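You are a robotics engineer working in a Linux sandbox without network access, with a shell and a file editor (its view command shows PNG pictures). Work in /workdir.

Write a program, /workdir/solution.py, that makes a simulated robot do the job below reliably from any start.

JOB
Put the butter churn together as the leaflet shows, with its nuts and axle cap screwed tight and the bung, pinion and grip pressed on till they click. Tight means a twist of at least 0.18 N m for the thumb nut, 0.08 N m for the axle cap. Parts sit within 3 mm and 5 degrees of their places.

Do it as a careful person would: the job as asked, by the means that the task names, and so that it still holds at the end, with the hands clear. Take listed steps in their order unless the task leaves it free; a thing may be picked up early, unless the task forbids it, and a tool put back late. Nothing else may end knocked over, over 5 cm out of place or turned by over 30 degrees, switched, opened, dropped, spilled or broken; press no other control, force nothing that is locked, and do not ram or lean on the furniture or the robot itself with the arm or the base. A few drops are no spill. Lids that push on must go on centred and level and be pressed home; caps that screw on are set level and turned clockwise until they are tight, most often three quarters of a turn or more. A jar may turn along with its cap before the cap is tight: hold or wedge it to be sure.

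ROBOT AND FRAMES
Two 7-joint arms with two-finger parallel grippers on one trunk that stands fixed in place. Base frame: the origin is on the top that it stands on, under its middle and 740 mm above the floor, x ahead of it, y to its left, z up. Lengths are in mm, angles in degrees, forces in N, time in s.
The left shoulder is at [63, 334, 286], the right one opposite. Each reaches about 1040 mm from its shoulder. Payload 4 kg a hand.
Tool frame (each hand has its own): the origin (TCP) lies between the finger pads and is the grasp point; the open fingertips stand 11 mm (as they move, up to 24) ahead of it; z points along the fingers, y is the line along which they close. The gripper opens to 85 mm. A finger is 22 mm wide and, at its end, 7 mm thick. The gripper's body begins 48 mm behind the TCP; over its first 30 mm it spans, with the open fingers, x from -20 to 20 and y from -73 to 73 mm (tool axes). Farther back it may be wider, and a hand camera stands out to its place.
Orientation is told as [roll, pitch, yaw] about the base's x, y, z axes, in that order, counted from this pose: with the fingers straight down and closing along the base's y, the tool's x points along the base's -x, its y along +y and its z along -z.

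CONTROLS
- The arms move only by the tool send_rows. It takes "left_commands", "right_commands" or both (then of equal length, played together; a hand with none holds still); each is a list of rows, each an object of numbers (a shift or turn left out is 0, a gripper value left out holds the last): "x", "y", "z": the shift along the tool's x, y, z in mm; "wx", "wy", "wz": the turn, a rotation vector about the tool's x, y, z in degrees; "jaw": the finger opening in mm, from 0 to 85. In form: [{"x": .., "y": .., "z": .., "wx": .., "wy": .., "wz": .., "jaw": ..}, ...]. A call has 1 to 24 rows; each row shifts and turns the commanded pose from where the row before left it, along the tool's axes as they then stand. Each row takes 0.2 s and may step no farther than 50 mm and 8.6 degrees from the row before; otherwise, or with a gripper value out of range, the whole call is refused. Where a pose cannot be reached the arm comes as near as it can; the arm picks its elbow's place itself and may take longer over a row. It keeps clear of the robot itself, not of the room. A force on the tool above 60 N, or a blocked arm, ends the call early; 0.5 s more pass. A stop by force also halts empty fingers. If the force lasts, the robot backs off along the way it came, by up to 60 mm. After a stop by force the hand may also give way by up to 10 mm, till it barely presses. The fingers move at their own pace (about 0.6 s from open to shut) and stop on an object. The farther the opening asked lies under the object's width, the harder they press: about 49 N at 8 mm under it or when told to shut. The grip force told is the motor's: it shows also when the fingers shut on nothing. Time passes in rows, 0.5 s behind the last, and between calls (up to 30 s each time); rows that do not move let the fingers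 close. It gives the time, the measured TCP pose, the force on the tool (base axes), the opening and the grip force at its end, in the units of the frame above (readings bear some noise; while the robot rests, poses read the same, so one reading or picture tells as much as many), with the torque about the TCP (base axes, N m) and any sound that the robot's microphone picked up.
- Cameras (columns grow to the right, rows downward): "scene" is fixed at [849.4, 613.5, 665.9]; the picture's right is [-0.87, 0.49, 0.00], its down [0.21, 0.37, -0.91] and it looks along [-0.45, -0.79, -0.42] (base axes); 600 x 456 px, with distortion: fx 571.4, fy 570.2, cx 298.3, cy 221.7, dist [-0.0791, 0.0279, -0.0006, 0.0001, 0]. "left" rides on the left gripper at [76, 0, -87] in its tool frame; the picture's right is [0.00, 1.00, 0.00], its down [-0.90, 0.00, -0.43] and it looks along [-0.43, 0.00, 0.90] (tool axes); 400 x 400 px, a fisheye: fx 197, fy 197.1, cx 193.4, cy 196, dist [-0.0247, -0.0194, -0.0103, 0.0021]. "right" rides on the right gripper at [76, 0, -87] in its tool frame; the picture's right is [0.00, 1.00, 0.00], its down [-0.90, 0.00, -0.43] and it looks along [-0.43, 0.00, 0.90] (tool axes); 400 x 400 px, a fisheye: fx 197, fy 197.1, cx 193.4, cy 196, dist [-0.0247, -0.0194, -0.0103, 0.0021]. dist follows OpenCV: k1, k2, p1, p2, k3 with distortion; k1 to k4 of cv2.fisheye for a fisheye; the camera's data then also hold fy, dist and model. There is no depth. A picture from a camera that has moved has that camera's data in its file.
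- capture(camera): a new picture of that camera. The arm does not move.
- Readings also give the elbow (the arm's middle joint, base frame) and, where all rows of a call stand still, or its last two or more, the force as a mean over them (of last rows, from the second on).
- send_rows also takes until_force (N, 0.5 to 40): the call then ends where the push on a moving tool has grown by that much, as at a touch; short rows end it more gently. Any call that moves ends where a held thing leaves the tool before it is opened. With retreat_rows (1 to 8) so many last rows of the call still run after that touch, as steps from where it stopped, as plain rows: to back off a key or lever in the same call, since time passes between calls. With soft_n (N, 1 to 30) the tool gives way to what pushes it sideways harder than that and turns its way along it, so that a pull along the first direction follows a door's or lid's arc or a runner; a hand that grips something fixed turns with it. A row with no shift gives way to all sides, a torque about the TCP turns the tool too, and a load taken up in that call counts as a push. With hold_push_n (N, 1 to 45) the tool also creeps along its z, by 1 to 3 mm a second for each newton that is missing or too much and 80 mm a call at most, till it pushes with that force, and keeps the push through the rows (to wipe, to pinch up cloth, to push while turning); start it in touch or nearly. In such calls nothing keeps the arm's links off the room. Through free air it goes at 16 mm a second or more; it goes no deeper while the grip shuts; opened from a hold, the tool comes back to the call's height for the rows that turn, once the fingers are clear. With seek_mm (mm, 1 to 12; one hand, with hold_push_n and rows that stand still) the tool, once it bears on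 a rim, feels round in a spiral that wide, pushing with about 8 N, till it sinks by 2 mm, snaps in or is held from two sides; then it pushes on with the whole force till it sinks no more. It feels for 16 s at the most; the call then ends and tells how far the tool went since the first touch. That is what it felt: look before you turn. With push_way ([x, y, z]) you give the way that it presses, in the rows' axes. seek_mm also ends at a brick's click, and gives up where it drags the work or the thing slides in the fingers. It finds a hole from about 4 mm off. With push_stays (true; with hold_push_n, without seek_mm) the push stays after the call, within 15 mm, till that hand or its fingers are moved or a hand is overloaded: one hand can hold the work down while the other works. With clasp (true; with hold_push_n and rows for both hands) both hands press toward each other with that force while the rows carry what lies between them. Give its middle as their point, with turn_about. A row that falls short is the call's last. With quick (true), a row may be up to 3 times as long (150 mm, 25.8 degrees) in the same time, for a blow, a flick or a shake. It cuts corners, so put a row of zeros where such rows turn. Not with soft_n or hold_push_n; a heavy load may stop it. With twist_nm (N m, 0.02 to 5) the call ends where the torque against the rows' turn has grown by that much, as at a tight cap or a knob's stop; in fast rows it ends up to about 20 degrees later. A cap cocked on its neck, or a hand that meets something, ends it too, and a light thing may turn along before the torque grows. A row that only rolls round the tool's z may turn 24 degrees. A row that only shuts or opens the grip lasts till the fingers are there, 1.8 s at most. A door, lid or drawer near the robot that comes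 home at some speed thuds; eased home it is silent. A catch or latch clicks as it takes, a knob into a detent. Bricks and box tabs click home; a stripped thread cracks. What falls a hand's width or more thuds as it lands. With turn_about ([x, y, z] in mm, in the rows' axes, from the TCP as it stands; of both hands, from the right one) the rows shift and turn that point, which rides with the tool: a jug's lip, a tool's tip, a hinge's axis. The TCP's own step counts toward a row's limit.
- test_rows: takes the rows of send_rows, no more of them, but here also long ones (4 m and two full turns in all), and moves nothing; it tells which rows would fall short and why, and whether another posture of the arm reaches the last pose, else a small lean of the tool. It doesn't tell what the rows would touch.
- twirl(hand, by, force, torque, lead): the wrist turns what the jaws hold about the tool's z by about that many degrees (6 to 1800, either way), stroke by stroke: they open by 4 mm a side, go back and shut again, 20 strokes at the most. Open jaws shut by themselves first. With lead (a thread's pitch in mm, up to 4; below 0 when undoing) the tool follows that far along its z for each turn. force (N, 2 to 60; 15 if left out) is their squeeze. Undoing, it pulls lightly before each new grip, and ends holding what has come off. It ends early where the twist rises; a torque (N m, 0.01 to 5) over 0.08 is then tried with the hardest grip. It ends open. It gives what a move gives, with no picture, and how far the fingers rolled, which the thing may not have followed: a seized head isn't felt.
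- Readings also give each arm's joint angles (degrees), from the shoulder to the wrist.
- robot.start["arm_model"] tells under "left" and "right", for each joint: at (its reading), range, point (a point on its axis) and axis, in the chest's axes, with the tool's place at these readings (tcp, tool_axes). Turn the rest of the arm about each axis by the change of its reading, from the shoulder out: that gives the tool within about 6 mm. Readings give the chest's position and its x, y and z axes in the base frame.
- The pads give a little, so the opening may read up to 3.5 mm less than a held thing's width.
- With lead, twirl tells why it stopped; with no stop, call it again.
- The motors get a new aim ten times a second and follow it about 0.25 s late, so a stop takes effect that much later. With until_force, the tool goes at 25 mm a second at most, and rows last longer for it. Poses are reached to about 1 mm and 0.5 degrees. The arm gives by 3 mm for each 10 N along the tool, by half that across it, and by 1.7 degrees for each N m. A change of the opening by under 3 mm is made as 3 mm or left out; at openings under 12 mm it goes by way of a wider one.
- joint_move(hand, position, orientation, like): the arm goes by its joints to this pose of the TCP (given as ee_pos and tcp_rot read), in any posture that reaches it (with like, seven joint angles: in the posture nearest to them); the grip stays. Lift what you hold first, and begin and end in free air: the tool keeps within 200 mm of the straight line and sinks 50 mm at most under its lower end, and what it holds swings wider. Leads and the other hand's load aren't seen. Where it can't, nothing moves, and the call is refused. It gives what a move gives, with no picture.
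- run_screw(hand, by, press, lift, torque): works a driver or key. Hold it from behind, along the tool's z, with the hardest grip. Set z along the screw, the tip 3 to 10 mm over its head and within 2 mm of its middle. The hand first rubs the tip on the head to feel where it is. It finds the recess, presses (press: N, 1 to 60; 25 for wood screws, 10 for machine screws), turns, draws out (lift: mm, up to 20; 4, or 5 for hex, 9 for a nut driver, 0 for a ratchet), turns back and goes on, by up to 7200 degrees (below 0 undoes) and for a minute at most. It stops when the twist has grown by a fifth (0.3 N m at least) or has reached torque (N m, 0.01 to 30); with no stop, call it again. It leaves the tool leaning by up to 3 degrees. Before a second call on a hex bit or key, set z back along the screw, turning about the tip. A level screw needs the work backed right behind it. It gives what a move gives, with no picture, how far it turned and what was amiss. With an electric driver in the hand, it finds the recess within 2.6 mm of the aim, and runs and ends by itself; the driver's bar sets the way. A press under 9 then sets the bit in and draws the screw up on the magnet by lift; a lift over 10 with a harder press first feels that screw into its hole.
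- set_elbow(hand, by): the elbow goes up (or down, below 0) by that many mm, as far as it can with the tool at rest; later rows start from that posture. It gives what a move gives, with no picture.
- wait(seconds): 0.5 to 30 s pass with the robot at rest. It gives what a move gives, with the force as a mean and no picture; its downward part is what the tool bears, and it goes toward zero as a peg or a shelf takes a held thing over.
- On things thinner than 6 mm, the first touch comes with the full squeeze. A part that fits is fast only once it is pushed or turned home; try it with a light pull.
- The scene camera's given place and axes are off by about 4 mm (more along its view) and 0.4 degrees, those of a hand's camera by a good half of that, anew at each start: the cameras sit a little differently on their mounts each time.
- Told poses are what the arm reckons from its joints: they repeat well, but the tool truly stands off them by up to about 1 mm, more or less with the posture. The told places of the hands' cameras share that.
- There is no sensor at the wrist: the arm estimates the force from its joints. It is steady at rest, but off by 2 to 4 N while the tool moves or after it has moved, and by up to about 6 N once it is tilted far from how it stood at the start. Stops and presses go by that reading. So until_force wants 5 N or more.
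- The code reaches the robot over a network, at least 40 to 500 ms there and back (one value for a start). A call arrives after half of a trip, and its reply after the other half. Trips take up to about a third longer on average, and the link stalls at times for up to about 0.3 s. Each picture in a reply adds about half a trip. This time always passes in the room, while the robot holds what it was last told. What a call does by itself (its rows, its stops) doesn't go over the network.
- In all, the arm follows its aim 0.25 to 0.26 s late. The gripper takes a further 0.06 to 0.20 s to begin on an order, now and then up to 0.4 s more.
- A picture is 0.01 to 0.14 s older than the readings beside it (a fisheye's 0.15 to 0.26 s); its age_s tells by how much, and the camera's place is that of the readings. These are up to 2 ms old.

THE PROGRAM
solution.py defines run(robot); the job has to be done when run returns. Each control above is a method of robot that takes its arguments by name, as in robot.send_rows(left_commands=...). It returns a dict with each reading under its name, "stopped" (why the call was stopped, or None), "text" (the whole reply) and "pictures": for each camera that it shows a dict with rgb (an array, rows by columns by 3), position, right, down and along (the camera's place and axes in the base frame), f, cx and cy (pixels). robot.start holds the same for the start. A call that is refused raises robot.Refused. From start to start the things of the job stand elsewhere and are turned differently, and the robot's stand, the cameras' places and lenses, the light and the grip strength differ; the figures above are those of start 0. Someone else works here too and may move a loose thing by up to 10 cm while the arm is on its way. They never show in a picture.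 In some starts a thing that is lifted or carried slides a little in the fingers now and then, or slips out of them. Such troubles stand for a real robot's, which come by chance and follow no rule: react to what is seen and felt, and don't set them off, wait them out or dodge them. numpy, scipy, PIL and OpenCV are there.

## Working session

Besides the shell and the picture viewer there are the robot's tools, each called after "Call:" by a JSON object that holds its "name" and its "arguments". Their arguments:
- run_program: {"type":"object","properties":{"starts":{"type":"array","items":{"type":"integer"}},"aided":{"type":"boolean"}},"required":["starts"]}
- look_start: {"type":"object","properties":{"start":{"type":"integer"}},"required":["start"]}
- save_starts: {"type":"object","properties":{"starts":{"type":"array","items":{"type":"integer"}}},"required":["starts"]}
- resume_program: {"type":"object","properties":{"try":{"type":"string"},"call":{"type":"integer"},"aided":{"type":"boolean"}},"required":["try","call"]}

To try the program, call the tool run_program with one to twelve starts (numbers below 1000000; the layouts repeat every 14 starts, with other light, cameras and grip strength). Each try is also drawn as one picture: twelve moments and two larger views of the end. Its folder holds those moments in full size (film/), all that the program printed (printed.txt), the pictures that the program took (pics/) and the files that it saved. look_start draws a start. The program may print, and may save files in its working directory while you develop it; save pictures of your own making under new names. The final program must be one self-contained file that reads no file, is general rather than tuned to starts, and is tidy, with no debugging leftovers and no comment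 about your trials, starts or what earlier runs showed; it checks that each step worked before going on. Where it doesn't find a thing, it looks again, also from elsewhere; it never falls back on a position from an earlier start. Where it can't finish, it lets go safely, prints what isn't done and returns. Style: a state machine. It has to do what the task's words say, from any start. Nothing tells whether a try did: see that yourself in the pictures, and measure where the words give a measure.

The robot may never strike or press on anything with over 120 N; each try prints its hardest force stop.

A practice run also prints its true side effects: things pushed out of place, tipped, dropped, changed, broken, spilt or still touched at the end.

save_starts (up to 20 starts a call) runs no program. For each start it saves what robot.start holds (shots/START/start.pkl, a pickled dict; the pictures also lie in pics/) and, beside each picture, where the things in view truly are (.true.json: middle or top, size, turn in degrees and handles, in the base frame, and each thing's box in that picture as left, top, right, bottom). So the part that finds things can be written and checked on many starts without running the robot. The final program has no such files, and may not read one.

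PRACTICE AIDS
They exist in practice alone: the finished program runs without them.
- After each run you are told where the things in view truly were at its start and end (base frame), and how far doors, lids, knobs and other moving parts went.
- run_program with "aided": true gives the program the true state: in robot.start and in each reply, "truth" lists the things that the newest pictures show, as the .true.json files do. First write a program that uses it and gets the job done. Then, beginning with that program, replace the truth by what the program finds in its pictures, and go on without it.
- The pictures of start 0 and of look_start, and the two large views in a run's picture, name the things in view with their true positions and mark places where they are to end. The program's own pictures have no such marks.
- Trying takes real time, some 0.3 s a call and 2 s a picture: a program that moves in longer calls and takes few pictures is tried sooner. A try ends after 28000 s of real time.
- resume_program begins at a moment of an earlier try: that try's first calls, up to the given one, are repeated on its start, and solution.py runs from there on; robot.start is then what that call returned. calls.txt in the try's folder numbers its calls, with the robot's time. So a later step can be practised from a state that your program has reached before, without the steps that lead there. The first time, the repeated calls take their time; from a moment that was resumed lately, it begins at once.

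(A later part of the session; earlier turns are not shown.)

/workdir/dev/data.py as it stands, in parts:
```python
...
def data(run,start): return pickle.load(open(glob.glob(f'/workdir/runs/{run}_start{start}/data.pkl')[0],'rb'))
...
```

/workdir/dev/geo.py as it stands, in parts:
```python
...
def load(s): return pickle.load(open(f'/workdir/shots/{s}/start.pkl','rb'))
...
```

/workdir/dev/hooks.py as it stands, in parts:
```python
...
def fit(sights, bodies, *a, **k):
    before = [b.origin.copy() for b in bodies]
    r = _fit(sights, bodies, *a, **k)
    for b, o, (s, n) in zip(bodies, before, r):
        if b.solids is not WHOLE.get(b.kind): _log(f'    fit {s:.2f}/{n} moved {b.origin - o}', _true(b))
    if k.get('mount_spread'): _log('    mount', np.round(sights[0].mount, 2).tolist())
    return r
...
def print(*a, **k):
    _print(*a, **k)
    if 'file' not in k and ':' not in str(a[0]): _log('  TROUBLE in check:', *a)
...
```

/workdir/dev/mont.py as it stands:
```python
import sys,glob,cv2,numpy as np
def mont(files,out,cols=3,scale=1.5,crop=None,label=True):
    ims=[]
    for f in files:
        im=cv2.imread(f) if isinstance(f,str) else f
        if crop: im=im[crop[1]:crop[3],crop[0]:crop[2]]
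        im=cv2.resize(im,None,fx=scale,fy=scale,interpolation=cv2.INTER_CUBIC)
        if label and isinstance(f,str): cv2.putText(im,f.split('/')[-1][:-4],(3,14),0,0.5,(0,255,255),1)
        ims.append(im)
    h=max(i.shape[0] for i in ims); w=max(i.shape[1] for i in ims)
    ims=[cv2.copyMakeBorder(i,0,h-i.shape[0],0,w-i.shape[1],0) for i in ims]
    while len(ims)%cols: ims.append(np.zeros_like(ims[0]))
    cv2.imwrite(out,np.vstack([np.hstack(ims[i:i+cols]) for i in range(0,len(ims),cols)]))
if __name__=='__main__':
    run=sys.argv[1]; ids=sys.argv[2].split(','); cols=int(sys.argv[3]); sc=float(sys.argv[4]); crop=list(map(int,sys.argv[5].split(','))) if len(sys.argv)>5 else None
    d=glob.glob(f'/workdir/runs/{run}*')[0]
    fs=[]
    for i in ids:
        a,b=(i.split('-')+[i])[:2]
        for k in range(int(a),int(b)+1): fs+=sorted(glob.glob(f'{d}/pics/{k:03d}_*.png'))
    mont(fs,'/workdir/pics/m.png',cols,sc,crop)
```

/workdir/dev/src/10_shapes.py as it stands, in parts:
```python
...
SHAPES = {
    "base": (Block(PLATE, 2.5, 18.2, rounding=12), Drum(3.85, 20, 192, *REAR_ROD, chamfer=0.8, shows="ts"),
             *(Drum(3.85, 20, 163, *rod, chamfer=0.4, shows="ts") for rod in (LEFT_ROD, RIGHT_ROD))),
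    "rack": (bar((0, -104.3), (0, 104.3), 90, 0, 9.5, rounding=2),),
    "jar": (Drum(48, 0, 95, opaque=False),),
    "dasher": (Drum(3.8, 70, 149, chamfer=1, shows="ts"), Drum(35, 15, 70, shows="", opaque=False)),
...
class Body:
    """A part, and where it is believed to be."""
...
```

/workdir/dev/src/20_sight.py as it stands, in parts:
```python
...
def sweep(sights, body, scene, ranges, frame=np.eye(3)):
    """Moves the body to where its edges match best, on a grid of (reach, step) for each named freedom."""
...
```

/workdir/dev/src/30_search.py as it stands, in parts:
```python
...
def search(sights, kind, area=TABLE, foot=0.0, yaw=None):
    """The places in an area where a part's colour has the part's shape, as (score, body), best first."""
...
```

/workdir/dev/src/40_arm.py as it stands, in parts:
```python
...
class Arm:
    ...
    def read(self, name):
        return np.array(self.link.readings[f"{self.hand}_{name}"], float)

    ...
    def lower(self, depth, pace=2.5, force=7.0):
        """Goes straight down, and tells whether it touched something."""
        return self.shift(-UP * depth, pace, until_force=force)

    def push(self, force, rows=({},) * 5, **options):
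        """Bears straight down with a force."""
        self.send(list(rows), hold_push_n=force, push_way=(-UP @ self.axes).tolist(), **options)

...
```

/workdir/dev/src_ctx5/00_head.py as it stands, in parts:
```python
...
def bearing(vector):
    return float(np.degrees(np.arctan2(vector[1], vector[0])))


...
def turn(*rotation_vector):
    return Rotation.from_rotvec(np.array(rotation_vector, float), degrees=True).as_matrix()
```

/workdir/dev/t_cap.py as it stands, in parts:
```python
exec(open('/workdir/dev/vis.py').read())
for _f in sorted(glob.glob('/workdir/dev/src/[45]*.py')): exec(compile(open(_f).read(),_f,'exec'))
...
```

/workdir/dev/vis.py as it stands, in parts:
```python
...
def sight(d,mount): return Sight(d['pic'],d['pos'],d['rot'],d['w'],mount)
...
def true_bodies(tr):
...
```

```bash
cd /workdir && sed -n '719,777p;925,966p' runs/029_start45/log.txt | sed 's/  */ /g; s/\[ /[/g; s/ \]/]/g; s/send_//; s/(right hand): //; s/stopped in row/@/; s/until_force/uf/; s/hold_push_n/push/' | tr -d "'{}" | cut -c1-230
```

```text
 search nut [0.96@417,-383]
 fit 0.70/102 moved [0.3 -0.1 0.] nut [416.8 -383.2 0.] y0.0 ERR [-1.2 -0.2 0.]
 fit 0.73/150 moved [0.1 0. 0.] nut [416.9 -383.2 0.] y0.0 ERR [-1.1 -0.2 0.]
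 . 682.8 1 [417.4 -383.5 54.3] h-8.5 l-0.1 F[0.6 2.2 0.8] w42.0
 . 684.4 5 uf: 10 [417.6 -383.6 29.2] h-8.5 l0.0 F[-1.1 0.9 2.6] w42.0
 . 685.2 1 [416.9 -382.9 28.2] h-8.5 l-0.1 F[1.8 -0.8 2.] w42.0
 . 686.4 1 [416.8 -382.9 28.2] h-8.5 l-0.1 F[1.7 -0.9 2.2] w27.2
 . 687.8 4 [417.3 -383.3 52.9] h-8.5 l-0.1 F[0.4 1. 0.7] w26.9
carry nut t=687.8
 . 690.6 11 [288. -332.9 242.9] h-5.5 l0.1 F[0. -1.3 -0.8] w26.9
 . 691.8 3 [288.8 -333.4 213.1] h-5.0 l-0.2 F[1.6 0.1 0.6] w26.9
aim nut t=691.8
 . 692.5 1 [288.7 -333.3 213.3] h-5.0 l-0.2 F[1.5 0.6 0.5] w26.9
 look #70 nut [288.8 -333.4 185.1] y3.5 ERR [-1.2 -0.4 4.1]
 fit 0.67/753 moved [-0.4 -0.3 0.] base [246.5 -392. 0.] y-5.1 ERR [-0.9 -1.1 0.] dy-0.1
 fit 0.67/76 moved [2.5 -0.2 0.] nut [291.3 -333.6 185.1] y3.5 ERR [1.3 -0.6 4.1]
 . 693.7 2 [284.7 -333.3 199.8] h-5.0 l-0.5 F[0.3 0.7 0.4] w26.9
 . 694.5 1 [284.8 -333.2 200.8] h-5.0 l-0.1 F[0.5 1.1 1.9] w26.9
insert nut t=694.5
 . 696.6 8 uf: 7.0 [287.1 -332.4 189.6] h-4.9 l-0.3 F[0.6 4.8 -1.] w26.9 @ 7 
 . 698.2 5 push: 8 [287.1 -332.4 189.6] h-4.9 l-0.4 F[0.2 5.7 8.2] w26.9
 . 699.2 4 uf: 7.0 [287.1 -332.4 189.6] h-4.9 l-0.4 F[0.9 3.8 0.8] w26.9 @ 2 
 . 700.0 1 [287.1 -332.4 189.6] h-4.9 l-0.5 F[4. 3.9 -0.4] w26.9
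 look #71 nut [289.9 -332.6 161.4] y3.6 ERR [0.9 -0.6 4.4]
 fit 0.68/76 moved [0. -0. 0.] nut [289.9 -332.6 161.4] y3.6 ERR [0.9 -0.6 4.4]
 . 701.2 4 uf: 7.0 [287.1 -332.4 189.6] h-4.8 l-0.5 F[0.5 3.9 1.] w26.9 @ 2 
 . 718.2 5 push: 8, seek_mm: 1.5 [287.2 -332.3 189.] h-4.1 l-0.3 F[2.7 1.9 7.8] w26.9 the right tool went since the first touch: [0.0, 0.0, -0.6]
 . 719.2 4 uf: 7.0 [287. -332.3 189.] h-5.0 l-0.6 F[3.3 0. 0.9] w26.9 @ 2 
 . 724.5 5 push: 8, seek_mm: 2.5 [287.1 -332.1 188.8] h-4.7 l-0.4 F[2.7 -1.1 -0.6] w26.9 the right tool went since the first touch: [0.0, 0.3, -0.2] @ 5 it sank and bears again, or is held from two sides; the commanded pose is now
 . 725.6 4 uf: 7.0 [287.1 -332.1 188.8] h-4.7 l-0.4 F[2.9 -0.1 0.3] w26.9 @ 3 
 . 732.5 5 push: 8, seek_mm: 4 [287.1 -332.2 188.5] h-4.5 l-0.3 F[1. 1. 1.1] w26.9 the right tool went since the first touch: [0.0, -0.1, -0.3] @ 5 it sank and bears again, or is held from two sides; the commanded pose is now the 
 . 733.5 3 uf: 7.0 [287.2 -332.2 188.5] h-4.5 l-0.3 F[0.9 1. 1.6] w26.9 @ 2 
 TROUBLE in insert: the nut stays 3 mm too high
recover nut t=733.5
carry nut t=733.5
 . 734.9 4 [287.1 -332. 213.3] h-4.5 l-0.3 F[-0.4 -1.1 0.4] w26.9
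aim nut t=734.9
 . 735.7 1 [287.1 -332.1 213.1] h-4.5 l-0.3 F[-0.3 -0.9 0.7] w26.9
 look #72 nut [289.8 -332.4 184.9] y4.0 ERR [1.8 -0.4 2.9] TILT 1
 fit 0.66/756 moved [0.3 0.4 0.] base [246.3 -390.7 0.] y-4.1 ERR [-1. -0.9 0.] dy-0.1
 fit 0.77/78 moved [-0.7 0.1 0.] nut [289.1 -332.3 184.9] y4.0 ERR [1.1 -0.3 2.9] TILT 1
 . 736.9 2 [284.9 -331.3 200.7] h-4.0 l-0.1 F[-0.5 1.7 1.2] w26.9
 . 737.6 1 [284.7 -331. 200.5] h-4.0 l-0.1 F[-1.3 1.3 0.3] w26.9
insert nut t=737.6
 . 739.6 8 uf: 7.0 [286. -330.4 188.6] h-4.0 l-0.3 F[2.4 1.7 1.5] w26.9 @ 7 
 . 741.2 5 push: 8 [286. -330.4 188.6] h-4.0 l-0.3 F[2.3 4. 8.5] w26.9
 . 742.2 3 uf: 7.0 [286. -330.4 188.6] h-4.0 l-0.2 F[2.5 2.7 0.4] w26.9 @ 2 
 . 743.0 1 [285.9 -330.5 188.6] h-4.0 l-0.3 F[4.8 4.4 -0.3] w26.9
 look #73 nut [287.9 -330.5 160.4] y4.5 ERR [0.9 -0.5 3.4]
 fit 0.75/77 moved [0.7 -0.1 0.] nut [288.6 -330.6 160.4] y4.5 ERR [1.6 -0.6 3.4]
 . 744.2 3 uf: 7.0 [286. -330.4 188.6] h-4.0 l-0.3 F[2.5 2.7 0.4] w26.9 @ 2 
 . 761.4 5 push: 8, seek_mm: 1.5 [285.8 -330.3 188.1] h-3.3 l-0.1 F[2.6 3.9 5.1] w26.9 the right tool went since the first touch: [0.0, -0.1, -0.6]
 . 762.5 3 uf: 7.0 [285.8 -330.4 188.] h-3.5 l-0.2 F[1.4 3.5 2.] w26.9 @ 2 
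screw nut t=762.5
 . 764.0 5 push: 6 [285.8 -330.3 188.] h-4.0 l-0.1 F[2.7 4.2 4.9] w26.9
 . 813.8 twirl0 by: 720, force: 25, torque: 0.3, lead: 1.25 [287.5 -330.3 185.4] h-184.3 l0.1 F[1. -0.7 1.4] w41.2 fingers rolled: 720.0 strokes: 5
 . 873.6 twirl0 by: 720, force: 25, torque: 0.3, lead: 1.25 [287.3 -330.5 182.7] h-184.2 l0.9 F[0.1 0.8 1.1] w41.2 fingers rolled: 720.0 strokes: 5
 . 933.1 twirl0 by: 720, force: 25, torque: 0.3, lead: 1.25 [287. -330.3 180.8] h-184.5 l1.3 F[1.3 0.6 1.] w41.2 fingers rolled: 720.0 strokes: 5
 . 945.1 twirl0 by: 720, force: 25, torque: 0.3, lead: 1.25 [287.3 -330.3 180.7] h-199.9 l1.2 F[0.7 1.6 -0.5] w41.2 fingers rolled: 2.0 strokes: 2 stopped: the twist at the wrist rose to the torque asked for
 . 1097.2 1 [275.6 -454.1 200.2] h-4.2 l0.1 F[1.5 1.4 1.] w26.9
 . 1097.9 1 [275.7 -454.2 199.7] h-4.2 l0.2 F[1.1 1.3 1.1] w26.9
insert nut t=1097.9
 . 1099.7 8 uf: 7.0 [277.5 -454.4 190.9] h-4.1 l0.0 F[3.2 0.9 1.] w26.9 @ 6 
 . 1101.3 5 push: 8 [277.4 -454.5 188.9] h-4.2 l-0.2 F[1.1 1.5 8.4] w26.9
 . 1102.5 4 uf: 7.0 [277.6 -454.5 189.] h-4.2 l0.0 F[3. 1.9 -1.] w26.9 @ 3 
 . 1103.3 1 [277.4 -454.3 189.] h-4.2 l-0.2 F[4.3 2.4 -1.1] w26.9
 look #91 nut [279.4 -454.4 160.7] y23.5 ERR [1.4 -0.4 3.7]
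 fit 0.78/77 moved [-0.2 0. 0.] nut [279.2 -454.4 160.7] y23.5 ERR [1.2 -0.4 3.7]
 . 1104.6 4 uf: 7.0 [277.5 -454.4 189.] h-4.2 l0.0 F[3.1 2.1 0.5] w26.9 @ 3 
 . 1121.8 5 push: 8, seek_mm: 1.5 [277.3 -454.1 188.9] h-3.5 l-0.3 F[2.7 -2.5 8.9] w26.9 the right tool went since the first touch: [-0.1, 0.4, 0.0]
 . 1123.0 4 uf: 7.0 [277.3 -454.1 188.9] h-4.3 l-0.5 F[2.6 0.2 0.6] w26.9 @ 3 
 . 1129.0 5 push: 8, seek_mm: 2.5 [277.9 -454.1 189.1] h-4.5 l0.5 F[0.7 0.5 0.] w26.9 the right tool went since the first touch: [0.5, -0.1, 0.1] @ 5 it sank and bears again, or is held from two sides; the commanded pose is now th
 . 1130.1 4 uf: 7.0 [278.1 -454. 189.1] h-4.5 l0.5 F[1. 0.8 1.4] w26.9 @ 3 
 . 1139.0 5 push: 8, seek_mm: 4 [277.8 -453.6 189.1] h-4.7 l0.3 F[0.7 0. 0.7] w26.9 the right tool went since the first touch: [-0.4, 0.5, 0.0] @ 5 it sank and bears again, or is held from two sides; the commanded pose is now the 
 . 1140.1 4 uf: 7.0 [277.8 -453.6 189.1] h-4.7 l0.3 F[0.6 1.1 1.3] w26.9 @ 3 
 TROUBLE in insert: the nut stays 4 mm too high
recover nut t=1140.1
carry nut t=1140.1
 . 1141.5 4 [277.9 -453.4 213.] h-4.7 l0.3 F[-0.3 -0.6 1.7] w26.9
aim nut t=1141.5
 . 1142.3 1 [277.7 -453.1 213.] h-4.7 l0.4 F[-0.4 0.4 1.2] w26.9
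 look #92 nut [279.1 -453.7 184.7] y23.0 ERR [1.1 0.3 2.7] TILT 1
 fit 0.64/789 moved [0. 0.3 0.] base [246.5 -390.1 0.] y-4.8 ERR [-0.8 -0.4 0.] dy-0.8
 fit 0.67/77 moved [0.2 -0. 0.] nut [279.3 -453.7 184.7] y23.0 ERR [1.3 0.3 2.7] TILT 1
 . 1143.6 2 [274.9 -455.1 200.5] h-4.7 l-0.1 F[2.1 -0.1 -0.3] w26.9
insert nut t=1143.6
 . 1145.2 8 uf: 7.0 [276.6 -455.1 194.5] h-4.6 l-0.1 F[3. 1.4 0.7] w26.9 @ 5 
 . 1146.8 5 push: 8 [276.5 -455. 194.4] h-4.6 l-0.4 F[3.1 1. 7.5] w26.9
 . 1148.2 6 uf: 7.0 [277. -454.9 189.1] h-4.6 l-0.5 F[3. 2.7 1.8] w26.9 @ 4 
 . 1149.0 1 [276.9 -454.9 189.1] h-4.6 l-0.6 F[3.9 0.9 1.2] w26.9
 look #93 nut [279. -455.1 160.8] y23.1 ERR [1. -0.1 3.8]
 fit 0.66/77 moved [0.3 -0. 0.] nut [279.3 -455.1 160.8] y23.1 ERR [1.3 -0.1 3.8]
 . 1150.2 4 uf: 7.0 [276.9 -454.9 189.1] h-4.6 l-0.6 F[3. 2.6 1.7] w26.9 @ 3 
 . 1167.2 5 push: 8, seek_mm: 1.5 [277. -454.8 188.7] h-5.8 l-0.2 F[-1.3 -1.3 8.8] w26.9 the right tool went since the first touch: [0.0, 0.1, -0.4]
 . 1168.3 3 uf: 7.0 [276.9 -454.8 188.7] h-5.0 l-0.3 F[2.8 -0.6 0.4] w26.9 @ 3 
 . 1174.4 5 push: 8, seek_mm: 2.5 [273.7 -459.2 188.1] h-5.6 l-0.9 F[0.4 -0.6 0.4] w26.9 the right tool went since the first touch: [-3.1, -4.3, -0.4] @ 5 it sank and bears again, or is held from two sides; the commanded pose is n
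 . 1175.5 3 uf: 7.0 [273.7 -459.2 188.1] h-5.6 l-0.9 F[0.1 -0.1 0.4] w26.9 @ 3 
screw nut t=1175.5
 . 1177.1 5 push: 6 [273.7 -459.2 188.1] h-5.6 l-0.9 F[-1.1 0.6 5.6] w26.9
 . 1227.0 twirl0 by: 720, force: 25, torque: 0.3, lead: 1.25 [275.7 -459.2 185.7] h-186.0 l0.4 F[1.3 0.1 1.2] w41.2 fingers rolled: 720.0 strokes: 5
 . 1286.8 twirl0 by: 720, force: 25, torque: 0.3, lead: 1.25 [274.8 -459.2 183.6] h-186.1 l0.0 F[1.9 0.9 -0.3] w41.2 fingers rolled: 720.0 strokes: 5
```

```bash
cd /workdir && cat dev/data.py; ls runs | sed 's/_start.*//' | uniq -c | tail -12; cat > dev/t_slide.py <<'E'
exec(open('/workdir/dev/vis.py').read())
import os,pickle
out=[]
for run in ('020','021','022','028','029'):
  for f in sorted(glob.glob(f'/workdir/runs/{run}_start*/data.pkl')):
    D=pickle.load(open(f,'rb')); st=f.split('/')[-2]
    for i,d in enumerate(D):
        if d['tag']!='aim' or not d.get('held') or not d['truth']: continue
        if i and D[i-1]['tag'] in('aim','insert'): continue
        k,o,a=d['held']; tb=true_bodies(d['truth']); c=[b for b in tb if b.kind==k]
        if not c: continue
        t=min(c,key=lambda b:np.linalg.norm(b.origin-o))
        if np.linalg.norm(t.origin-o)>25: continue
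        s=sight(d,d['mount']); part=Body(k,o.copy(),a.copy(),SHAPES[k])
        scene=[b for b in tb if b is not t]
        slid=replace(part); sweep([s],slid,scene,{'z':(10,0.5)})
        hd=bearing(d['rot'][:,1])+90; fr=turn(0,0,hd)
        j=replace(slid); r=fit([s],{j:{'x':0.7,'z':2,'swell':0.2}},scene,fr)
        out.append((st,i,k,(t.origin-o)@fr,slid.origin[2]-o[2],(j.origin-o)@fr,r[0]))
pickle.dump(out,open('/workdir/dev/slide.pkl','wb'))
for st,i,k,e,dz,j,r in out:
    if abs(e[2])>1.6 or abs(dz)>1.6: print(st,i,k,'true',e.round(1),'sweep',round(dz,1),'joint',j.round(1),'%.2f/%d'%r)
print(len(out))
E
timeout 550 python3 dev/t_slide.py
```

```text
import pickle,glob,numpy as np,cv2,sys
sys.path.insert(0,'/workdir/dev')
from mont import mont
def data(run,start): return pickle.load(open(glob.glob(f'/workdir/runs/{run}_start{start}/data.pkl')[0],'rb'))
def truth(d):
    o={}
    for t in d['truth']: o.setdefault(t['name'].split()[-1],[]).append(t)
    return o
def show(ims,cols=4,scale=1.0,out='/workdir/pics/m.png'): mont([np.ascontiguousarray(i[:,:,::-1]) for i in ims],out,cols,scale)
     12 018
      2 019
     12 020
      1 021
     11 022
     12 023
      1 024
      1 025
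      6 026
      1 027
      1 028
     12 029
020_start14 66 bridge true [ 0.5  0.1 -4.3] sweep -1.5 joint [-0.4  0.  -2.3] 0.50/655
020_start15 51 bridge true [3.4 0.3 1.7] sweep 1.0 joint [ 0.6 -0.   0.4] 0.35/666
020_start16 23 dasher true [-0.5 -0.4 -0.2] sweep -4.0 joint [ 0.2 -0.  -5.3] 0.78/48
020_start16 85 wheel true [-0.5  0.1  0.4] sweep 2.5 joint [ 0.1 -0.   2.4] 0.35/269
020_start17 19 dasher true [ 7.6 -0.2 -0.5] sweep -8.5 joint [ 0.1  0.  -8.5] 0.42/48
020_start17 53 bridge true [ 0.1  0.  -9.6] sweep -7.5 joint [ 0.2  0.  -8.3] 0.37/655
020_start18 14 jar true [ 0.3  1.5 -1.3] sweep 2.5 joint [-1.3  0.  -0.2] 0.48/402
020_start18 19 dasher true [-5.5 -0.2  0.4] sweep 7.0 joint [-0.3 -0.   6.9] 0.50/42
020_start23 31 dasher true [-0.6  0.7 -0.5] sweep -3.0 joint [ 0.2 -0.  -2.8] 0.52/47
020_start23 55 pillar true [ 0.3 -0.7  0.3] sweep 2.0 joint [-0.6  0.   0.1] 0.44/136
020_start23 60 pillar true [-0.4  0.   0.5] sweep 6.5 joint [ 0.6 -0.   8.1] 0.48/136
020_start24 14 jar true [-0.8  1.  -0.2] sweep 2.0 joint [-2.1 -0.  -2.4] 0.40/417
020_start25 19 dasher true [ 0.6  0.7 -1.1] sweep -2.5 joint [ 0.   0.  -2.2] 0.43/45
020_start25 45 pillar true [0.4 0.4 0. ] sweep -2.0 joint [-0.   0.  -1.9] 0.62/128
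022_start27 14 jar true [ 0.1  0.9 -0.6] sweep -3.5 joint [-2.1 -0.  -2.5] 0.38/401
022_start27 55 bush true [-0.4 -0.2 -0.3] sweep 2.0 joint [0.4 0.  2.5] 0.66/60
022_start28 14 jar true [-0.4  0.7 -0.3] sweep 4.0 joint [-2.4  0.  -0.9] 0.46/412
022_start29 23 dasher true [-0.6  0.5 -1.3] sweep -5.5 joint [-0.4 -0.  -5.7] 0.28/46
022_start29 62 bridge true [1.  0.7 0.2] sweep -2.5 joint [-0.2 -0.   0.2] 0.29/668
022_start29 83 pinion true [ 0.6  1.1 -0.2] sweep 2.0 joint [-0.2 -0.   1.8] 0.46/36
022_start29 88 wheel true [0.9 1.3 0.4] sweep 3.0 joint [ 1.  -0.   2.3] 0.30/263
022_start30 20 jar true [-0.5  0.8 -1.1] sweep 2.0 joint [-1.7  0.  -1.2] 0.51/408
022_start30 25 dasher true [-0.1 -0.1 -0.4] sweep -2.5 joint [ 0.1 -0.  -2.4] 0.58/46
022_start31 57 bush true [-0.4 -0.3  0.1] sweep 2.0 joint [ 0.2 -0.   2.5] 0.49/64
022_start33 95 grip true [ 1.8  0.1 -0.2] sweep -2.0 joint [ 0.   0.  -1.9] 0.78/49
022_start36 16 jar true [ 0.   0.5 -1.1] sweep 2.0 joint [-0.4 -0.   1.9] 0.54/423
022_start36 42 pillar true [0.5 0.4 0. ] sweep 2.0 joint [ 0.1 -0.   2.6] 0.71/138
022_start36 57 bush true [-0.3 -0.7  0.1] sweep 2.5 joint [ 0.2 -0.   2.7] 0.63/65
022_start37 21 dasher true [-1.   0.9  0.2] sweep 3.5 joint [0.2 0.  2.5] 0.51/40
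022_start39 30 bung true [-0.1 -0.6 -2.1] sweep -2.0 joint [ 0.3 -0.  -2.1] 0.55/41
022_start39 40 pillar true [-0.8 -0.9  2.3] sweep 2.0 joint [-0.3  0.   2. ] 0.65/129
022_start39 54 bridge true [-1.1  0.7 -2. ] sweep 0.0 joint [-0.5 -0.   0. ] 0.39/667
022_start39 74 pinion true [-0.8 -0.4 -0.4] sweep 2.0 joint [-0.1 -0.   1.7] 0.69/42
022_start40 28 jar true [-0.   1.  -2.2] sweep 1.5 joint [-1.8  0.  -2.2] 0.54/438
022_start40 34 dasher true [0.5 0.5 0.2] sweep -4.5 joint [ 0.   0.  -4.6] 0.49/45
022_start40 68 bridge true [ 0.2 -0.7 -0.4] sweep 2.0 joint [-0.6 -0.   1.1] 0.64/701
029_start43 16 jar true [-0.5  1.3 -0.4] sweep -3.0 joint [-1.7 -0.  -3.8] 0.42/412
029_start44 76 wheel true [-0.4 -0.  -0.1] sweep 3.0 joint [-0.8 -0.   1.7] 0.41/263
029_start45 25 jar true [ 0.6  0.6 -0.2] sweep -2.0 joint [-0.2 -0.  -2.4] 0.60/399
029_start45 45 pillar true [0.  0.3 0.1] sweep 2.5 joint [0.4 0.  2.3] 0.69/156
029_start45 65 bush true [0.1 0.1 0.3] sweep 2.5 joint [0.3 0.  2.7] 0.64/60
029_start45 70 nut true [ 1.1  0.5 -4.1] sweep -3.5 joint [ 0.3  0.  -3.2] 0.70/77
029_start45 90 nut true [ 0.8 -0.1 -3.5] sweep -2.5 joint [ 0.2  0.  -2.3] 0.78/77
029_start45 114 grip true [ 1.1 -0.2 -0.8] sweep -3.0 joint [-0. -0. -3.] 0.60/47
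029_start47 21 dasher true [0.  0.4 0.2] sweep -2.0 joint [ 0.2  0.  -3.7] 0.56/46
029_start47 84 bush true [0.5 0.1 2. ] sweep 3.5 joint [0.3 0.  3.8] 0.58/63
029_start47 100 pinion true [0.1 0.  0. ] sweep 2.0 joint [-0.3  0.   1.4] 0.64/43
029_start47 116 grip true [ 1.3  0.2 -0.3] sweep -2.0 joint [-0.1  0.  -2. ] 0.69/53
029_start48 14 jar true [-1.4  1.6  0.1] sweep -2.0 joint [-0.9  0.  -2.8] 0.56/422
029_start48 74 wheel true [ 0.3 -0.2 -2. ] sweep -3.0 joint [-0.6 -0.  -2.8] 0.42/256
029_start49 19 dasher true [-0.1  0.6  0.3] sweep -2.0 joint [-0.2  0.  -4.3] 0.43/46
029_start51 16 jar true [-0.7  0.5 -0.5] sweep -3.0 joint [-1.4  0.  -4.4] 0.44/424
029_start51 93 pinion true [-0.   0.4  0.8] sweep 2.0 joint [ 0.1 -0.   2.1] 0.67/38
029_start53 19 dasher true [ 1.6  0.9 -3.7] sweep -6.0 joint [-0.  0. -6.] 0.50/47
029_start53 50 bridge true [ 1.2  0.1 -5.8] sweep -2.5 joint [-0.7  0.  -4. ] 0.46/638
029_start53 86 grip true [ 1.8  0.4 -0.2] sweep -2.0 joint [ 0.1  0.  -1.7] 0.47/51
474
```

```bash
cd /workdir && f=runs/029_start52/log.txt; for n in $(grep -n "TROUBLE" $f | cut -d: -f1); do sed -n "$((n-7)),$((n))p" $f | sed 's/  */ /g; s/\[ /[/g; s/ \]/]/g; s/send_//; s/(right hand): //' | cut -c1-170; echo; done; grep "TRUTH\|fallen" $f | grep -v search | cut -c1-130 | uniq | head -30
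```

```text
 fit 0.77/152 moved [0.1 -0.1 0.] nut [357.1 -488.3 0.] y0.0 ERR [-0.9 0.7 0.]
 . 640.0 5 {'until_force': 10} [356.6 -488.8 29.6] h-28.4 l0.3 F[0.7 0.2 1.7] w42.0
 . 640.9 1 [357. -488.7 28.6] h-28.4 l0.2 F[1. -0.5 2.1] w42.0
 . 642.4 1 [357. -488.8 28.8] h-28.0 l0.2 F[0.1 0. 2.7] w28.1
 . 643.9 4 [356.7 -488. 53.6] h-28.0 l0.2 F[0. -0.9 -1.2] w28.1
carry nut t=643.9
 . 645.4 13 [356.9 -487.9 180.3] h-28.0 l0.0 F[1.1 -0.9 -1.] w0.0 stopped in row 5 the held thing left the tool; the commanded pose is now the measured one
 TROUBLE in carry: the nut slipped out of the fingers

 fit 0.70/103 moved [0.2 1.3 0.] nut [420.7 -442.6 0.] y0.0 ERR [-1.3 0.4 0.]
 fit 0.68/150 moved [0.1 -0.1 0.] nut [420.9 -442.7 0.] y0.0 ERR [-1.1 0.3 0.]
 . 924.0 1 [421.3 -443. 54.4] h-17.8 l-0.2 F[0.7 -1.1 1.4] w42.0
 . 925.6 5 {'until_force': 10} [421.3 -442.8 28.8] h-17.8 l-0.1 F[0.8 -0.6 2.3] w42.0
 . 926.5 1 [421.4 -442.8 28.3] h-17.2 l0.3 F[0.6 -0.3 1.5] w42.0
 . 927.7 1 [421.5 -443. 28.2] h-17.3 l0.4 F[0.6 0.4 1.6] w27.1
 . 929.4 4 [420.9 -442.7 53.3] h-17.3 l0.3 F[1. -0.9 -0.5] w0.0 stopped in row 4 the held thing left the tool; the commanded pose is now the measured one
 TROUBLE in take: the nut slipped out of the fingers

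 search nut ['0.48@421,-446']
 fit 0.71/104 moved [-0. -0.2 0.] nut [420.3 -441.8 0.] y0.0 ERR [-1.7 1.2 0.]
 fit 0.71/151 moved [0.1 -0.1 0.] nut [420.4 -441.8 0.] y0.0 ERR [-1.6 1.2 0.]
 . 1279.0 5 {'until_force': 10} [421.3 -441.3 29.3] h-17.2 l0.0 F[0.3 -0.9 3.2] w42.0
 . 1279.8 1 [420.7 -442.1 28.2] h-17.2 l0.1 F[0.5 -1. 2.3] w42.0
 . 1281.2 1 [420.8 -441.9 28.2] h-17.2 l0.0 F[0.3 -0.9 2.4] w26.9
 . 1282.9 4 [420.8 -441.6 53.1] h-17.2 l0.0 F[0.6 0.6 -0.7] w0.0 stopped in row 4 the held thing left the tool; the commanded pose is now the measured one
 TROUBLE in take: the nut slipped out of the fingers

 . 1696.2 1 [294.3 -230.7 64.7] h0.3 l-0.1 F[0.8 -1. 1.5] w34.3
 . 1698.1 6 {'until_force': 10} [294.2 -230.5 35.7] h0.3 l-0.1 F[0.5 0. 3.1] w34.3
 . 1698.9 1 [294.2 -230.4 35.7] h-0.2 l0.3 F[-0.4 0.2 2.2] w34.3
 . 1700.2 1 [294.2 -230.4 35.5] h-0.2 l0.3 F[0. 0.1 3.3] w22.1
 . 1701.6 4 [293.9 -229.8 60.8] h-0.2 l0.3 F[-0.5 -1.2 -1.8] w22.1
carry wheel t=1701.6
 . 1703.6 14 [288.6 -259.9 250.] h0.5 l0.0 F[-0.2 0.7 1.7] w0.0 heard: thud stopped in row 8 the held thing left the tool; the commanded pose is now the measured one
 TROUBLE in carry: the wheel slipped out of the fingers

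    TRUTH thumb nut [422.0, -443.0, 7.0] [0.0, 14.0] yaw 120.0 tilt 0
    TRUTH thumb nut [345.0, -537.0, 7.0] [0.0, 14.0] yaw -88.0 tilt 180
    TRUTH thumb nut [422.0, -443.0, 7.0] [0.0, 14.0] yaw 120.0 tilt 0
    TRUTH thumb nut [345.0, -537.0, 7.0] [0.0, 14.0] yaw -88.0 tilt 180
    TRUTH thumb nut [422.0, -443.0, 7.0] [0.0, 14.0] yaw 120.0 tilt 0
    TRUTH thumb nut [345.0, -537.0, 7.0] [0.0, 14.0] yaw -88.0 tilt 180
    TRUTH thumb nut [422.0, -443.0, 7.0] [0.0, 14.0] yaw 120.0 tilt 0
    TRUTH thumb nut [345.0, -537.0, 7.0] [0.0, 14.0] yaw -88.0 tilt 180
    TRUTH thumb nut [422.0, -443.0, 7.0] [0.0, 14.0] yaw 120.0 tilt 0
    TRUTH thumb nut [345.0, -537.0, 7.0] [0.0, 14.0] yaw -88.0 tilt 180
    TRUTH thumb nut [422.0, -443.0, 7.0] [0.0, 14.0] yaw 120.0 tilt 0
    TRUTH thumb nut [345.0, -537.0, 7.0] [0.0, 14.0] yaw -88.0 tilt 180
    TRUTH thumb nut [422.0, -443.0, 7.0] [0.0, 14.0] yaw 120.0 tilt 0
    TRUTH thumb nut [345.0, -537.0, 7.0] [0.0, 14.0] yaw -88.0 tilt 180
    fallen 0.65 nut mid [ 344.7 -536.3    7. ] tilt 180 yaw 0 ERR [-0.3  0.7  0. ] true tilt 180
    fallen 0.56 nut mid [ 344.5 -536.1    7. ] tilt 180 yaw 0 ERR [-0.5  0.9  0. ] true tilt 180
    fallen 0.52 nut mid [ 337.7 -565.4   13.6] tilt 90 yaw 18 ERR [-0.3  0.6 -0.4] true tilt 90
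    fallen 0.64 nut mid [ 329.3 -569.7    7. ] tilt 0 yaw 0 ERR [-0.7  0.3  0. ] true tilt 0
    TRUTH thumb nut [422.0, -443.0, 7.0] [0.0, 14.0] yaw 118.0 tilt 0
    TRUTH thumb nut [330.0, -570.0, 7.0] [0.0, 14.0] yaw -88.0 tilt 0
    TRUTH thumb nut [422.0, -443.0, 7.0] [0.0, 14.0] yaw 118.0 tilt 0
    TRUTH thumb nut [330.0, -570.0, 7.0] [0.0, 14.0] yaw -88.0 tilt 0
    TRUTH thumb nut [422.0, -443.0, 7.0] [0.0, 14.0] yaw 118.0 tilt 0
    TRUTH thumb nut [330.0, -570.0, 7.0] [0.0, 14.0] yaw -88.0 tilt 0
    TRUTH thumb nut [422.0, -443.0, 7.0] [0.0, 14.0] yaw 118.0 tilt 0
    TRUTH thumb nut [330.0, -570.0, 7.0] [0.0, 14.0] yaw -88.0 tilt 0
    TRUTH thumb nut [422.0, -443.0, 7.0] [0.0, 14.0] yaw 118.0 tilt 0
    TRUTH thumb nut [330.0, -570.0, 7.0] [0.0, 14.0] yaw -88.0 tilt 0
    TRUTH thumb nut [422.0, -443.0, 7.0] [0.0, 14.0] yaw 118.0 tilt 0
    TRUTH thumb nut [330.0, -570.0, 7.0] [0.0, 14.0] yaw -88.0 tilt 0
```

```bash
cd /workdir && f=runs/029_start47/log.txt; for n in $(grep -n "TROUBLE" $f | cut -d: -f1); do sed -n "$((n-9)),$((n))p" $f | sed 's/  */ /g; s/\[ /[/g; s/ \]/]/g; s/send_//; s/(right hand): //' | cut -c1-170; echo; done; grep "^[a-z_]* bush\|fallen" $f | grep -v search | cut -c1-130 | uniq | head -60
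```

```text
 fit 0.69/87 moved [-0.3 -0.3 0.] bush [107.2 -690.2 11.] y0.0 ERR [-0.8 -0.2 0.]
 fit 0.67/131 moved [0.1 -0.1 0.] bush [107.4 -690.2 11.] y0.0 ERR [-0.6 -0.2 0.]
 . 793.9 1 [107.6 -690.2 69.8] h-82.9 l-0.1 F[-0.6 -1. -0.2] w36.0
 . 795.9 5 {'until_force': 10} [107.6 -690.3 49.2] h-82.9 l-0.1 F[0.7 -0.3 0.8] w36.0
 . 797.1 1 [107.6 -690.3 48.2] h-82.3 l-0.1 F[-0.5 -0.1 0.2] w36.0
 . 798.8 1 [107.4 -690.4 48.4] h-82.4 l0.1 F[-0.6 -0.8 2.] w22.0
 . 800.5 4 [107.5 -689.8 73.] h-82.4 l0.1 F[-0.6 -0.7 -1.4] w22.0
carry bush t=800.5
 . 802.4 19 [107.9 -689.8 215.1] h-82.4 l-0.1 F[-1.1 0.3 -1.] w0.0 heard: thud stopped in row 5 the held thing left the tool; the commanded pose is now the measured one
 TROUBLE in carry: the bush slipped out of the fingers

 . 914.7 2 [196.3 -614.6 240.5] h-15.7 l20.1 F[0.2 1. 0.] w36.0
 . 920.6 24 {'until_force': 10} [196.3 -614.5 122.6] h-15.7 l20.1 F[1.3 0.9 1.6] w36.0
 . 924.0 12 {'until_force': 10} [196.9 -614.8 63.5] h-15.6 l20.1 F[-1.1 1.9 2.4] w36.0
 . 926.4 7 {'until_force': 10} [196.5 -614.6 29.3] h-15.7 l20.1 F[-0.1 -0.2 2.5] w36.0
 . 927.7 1 [196.4 -614.8 28.9] h-15.7 l20.1 F[0.2 0.5 2.4] w36.0
 . 929.4 1 [196.5 -615.1 29.6] h-15.7 l20.1 F[0.2 0. 1.6] w22.0
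 . 931.2 4 [196.2 -615.1 54.6] h-15.7 l20.0 F[-0.5 -0.2 -1.4] w22.0
stand_up bush t=931.2
 . 933.5 24 [196.8 -614.8 189.1] h-15.6 l19.8 F[0.5 -0.6 -0.3] w0.0 heard: thud stopped in row 5 the held thing left the tool; the commanded pose is now the measured one
 TROUBLE in stand_up: the bush slipped out of the fingers

next_step bush t=768.2
choose bush t=768.2
take bush t=768.2
carry bush t=800.5
recover bush t=802.4
find bush t=805.5
    fallen 0.60 bush mid [ 186.6 -612.7    9.8] tilt 68 yaw -16 ERR [-0.4 -0.7  0.8] true tilt 69
inspect bush t=850.7
    fallen 0.50 bush mid [ 186.4 -612.2    9.8] tilt 68 yaw -16 ERR [-0.6 -0.2  0.8] true tilt 69
pick_up bush t=905.3
stand_up bush t=931.2
recover bush t=933.5
find bush t=936.9
    fallen 0.66 bush mid [ 293.1 -637.5    9. ] tilt 180 yaw 0
inspect bush t=979.8
    fallen 0.59 bush mid [ 292.1 -636.4    9. ] tilt 180 yaw 0
pick_up bush t=1034.9
stand_up bush t=1063.5
inspect bush t=1093.0
    fallen 0.59 bush mid [ 296.8 -638.2    9.8] tilt 68 yaw -134 ERR [-0.2 -0.2  0.8] true tilt 68
pick_up bush t=1139.0
stand_up bush t=1167.3
inspect bush t=1192.2
    fallen 0.59 bush mid [ 299.9 -630.9    9. ] tilt 0 yaw 0 ERR [-0.1  0.1  0. ] true tilt 0
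next_step bush t=1240.5
choose bush t=1240.5
take bush t=1240.5
carry bush t=1274.5
aim bush t=1280.0
insert bush t=1283.7
release bush t=1303.5
check bush t=1306.9
```

```bash
cd /workdir && cat > dev/t_grip.py <<'E'
import glob,re,collections
rows=collections.defaultdict(list); slips=[]
for f in sorted(glob.glob('/workdir/runs/0[12][0-9]_start*/log.txt')):
    L=open(f).read().splitlines(); run=f.split('/')[-2]
    if run[:3] in('023','024','025','026','027'): continue
    for i,l in enumerate(L):
        if 'TROUBLE' in l and 'slipped' in l:
            prev=[x for x in L[max(0,i-6):i] if x.startswith('      .')]
            slips.append((run,l.split('TROUBLE in ')[1][:32],[re.search(r' w([\d.]+)',x).group(1) for x in prev],re.search(r'in row \d+',prev[-1]) and re.search(r'in row \d+',prev[-1]).group(0),re.search(r'\[(.*?)\]',prev[-1]).group(1)))
        if l.startswith('take nut'):
            j=i+1
            while j<len(L) and L[j].startswith(' '): j+=1
            ws=[float(re.search(r' w([\d.]+)',x).group(1)) for x in L[i:j] if x.startswith('      .')]
            if len(ws)>3: rows[ws[-2]].append('S' if any('slipped' in x for x in L[i:j]) else '.')
for w in sorted(rows): print(w,''.join(rows[w]))
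for s in slips: print(*s)
E
python3 dev/t_grip.py
```

```text
26.6 .
26.7 .
26.9 ..S
27.1 S..
27.2 ...........
27.3 ......
27.4 ........
27.5 ....
27.6 ......
27.7 .......
27.9 ..
28.0 ......S
28.1 ..............
42.0 ......
42.2 ........
42.4 .
020_start14 carry: the pinion slipped out of ['33.9', '33.9', '19.9', '19.9', '0.0'] in row 4  364.7 -334.5  157.2
020_start16 carry: the dasher slipped out of ['24.8', '24.8', '8.0', '8.0', '0.0'] in row 4  132.5 -560.8  298.5
020_start16 take: the lid slipped out of the ['40.2', '40.2', '24.1', '0.0'] in row 4  246.2 -105.2   62.2
020_start26 take: the jar slipped out of the ['24.8', '24.8', '24.8', '5.2', '10.8'] None  133.9 -197.   116.7
022_start30 carry: the pillar slipped out of ['33.1', '33.1', '18.0', '18.0', '0.0'] in row 9  134.  -645.9  344.7
022_start40 take: the wheel slipped out of t ['34.0', '34.0', '34.0', '34.0', '22.0', '0.0'] in row 4  211.  -178.1   59.8
022_start40 take: the wheel slipped out of t ['34.0', '34.0', '34.0', '34.0', '22.0', '0.0'] in row 4  211.8 -178.6   60.8
022_start40 take: the wheel slipped out of t ['34.0', '34.0', '34.0', '34.0', '22.0', '0.0'] in row 4  211.3 -178.3   60.1
022_start40 set_aside: the wheel slipped out ['34.5', '34.5', '22.0', '22.0', '0.0'] in row 4  210.3 -178.   178. 
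022_start40 set_aside: the wheel slipped out ['34.5', '34.5', '22.0', '22.0', '0.0'] in row 7  211.1 -177.9  250.1
029_start45 take: the nut slipped out of the ['42.0', '42.0', '28.0', '0.0'] in row 4  385.9 -501.3   53.1
029_start47 carry: the bush slipped out of t ['36.0', '36.0', '22.0', '22.0', '0.0'] in row 5  107.9 -689.8  215.1
029_start47 stand_up: the bush slipped out o ['36.0', '36.0', '22.0', '22.0', '0.0'] in row 5  196.8 -614.8  189.1
029_start51 take: the pillar slipped out of  ['33.3', '17.5', '0.0'] in row 5   58.8 -713.5  174.4
029_start52 carry: the nut slipped out of th ['42.0', '42.0', '28.1', '28.1', '0.0'] in row 5  356.9 -487.9  180.3
029_start52 take: the nut slipped out of the ['42.0', '42.0', '42.0', '27.1', '0.0'] in row 4  420.9 -442.7   53.3
029_start52 take: the nut slipped out of the ['42.0', '42.0', '26.9', '0.0'] in row 4  420.8 -441.6   53.1
029_start52 carry: the wheel slipped out of  ['34.3', '34.3', '22.1', '22.1', '0.0'] in row 8  288.6 -259.9  250. 
```

```bash
cd /workdir && cat > dev/t_base.py <<'E'
import glob,pickle,numpy as np,re
for f in sorted(glob.glob('/workdir/runs/02[0289]_start*/data.pkl')):
    D=pickle.load(open(f,'rb'))
    bs=[t for d in D for t in d['truth'] if t['name']=='churn base']
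    if not bs: continue
    c=np.array([t['centre'][:2] for t in bs]); j=[i for i,d in enumerate(D) if d['tag']=='pull_base']
    after=[t['centre'][:2] for t in D[j[-1]]['truth'] if t['name']=='churn base'] if j else []
    print(f.split('/')[-2],c[0],'end',np.linalg.norm(c[-1]-c[0]).round(),'after pull',np.linalg.norm(after[0]-c[0]).round() if after else '-', 'turn',bs[-1]['yaw']-bs[0]['yaw'])
E
python3 dev/t_base.py | awk '{print $1,$2,$3,$5,$8,$10}' | sort -k4 -n -r | head -14
```

```text
029_start53 [ 225. end pull turn
029_start52 [ 231. end pull turn
029_start51 [ 210. end pull turn
029_start50 [ 210. end pull turn
029_start49 [ 211. end pull turn
029_start48 [ 203. end pull turn
029_start47 [ 210. end pull turn
029_start46 [ 209. end pull turn
029_start45 [ 227. end pull turn
029_start44 [ 210. end pull turn
029_start43 [ 209. end pull turn
029_start42 [ 220. end pull turn
028_start41 [ 217. end pull turn
022_start40 [ 210. end pull turn
```

```bash
cd /workdir && python3 dev/t_base.py | sed 's/\[.*\]//' | sort -k3 -n -r | head -12
```

```text
029_start50  end 48.0 after pull 49.0 turn 1.0
020_start22  end 44.0 after pull 44.0 turn 8.0
029_start48  end 43.0 after pull 43.0 turn -3.0
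020_start20  end 43.0 after pull 43.0 turn -9.0
022_start36  end 41.0 after pull 41.0 turn -6.0
022_start34  end 35.0 after pull 35.0 turn 1.0
022_start40  end 34.0 after pull 34.0 turn -11.0
020_start15  end 33.0 after pull 34.0 turn -1.0
020_start26  end 32.0 after pull 32.0 turn -8.0
029_start46  end 31.0 after pull 31.0 turn 6.0
028_start41  end 30.0 after pull 29.0 turn -7.0
022_start30  end 30.0 after pull 30.0 turn -8.0
```

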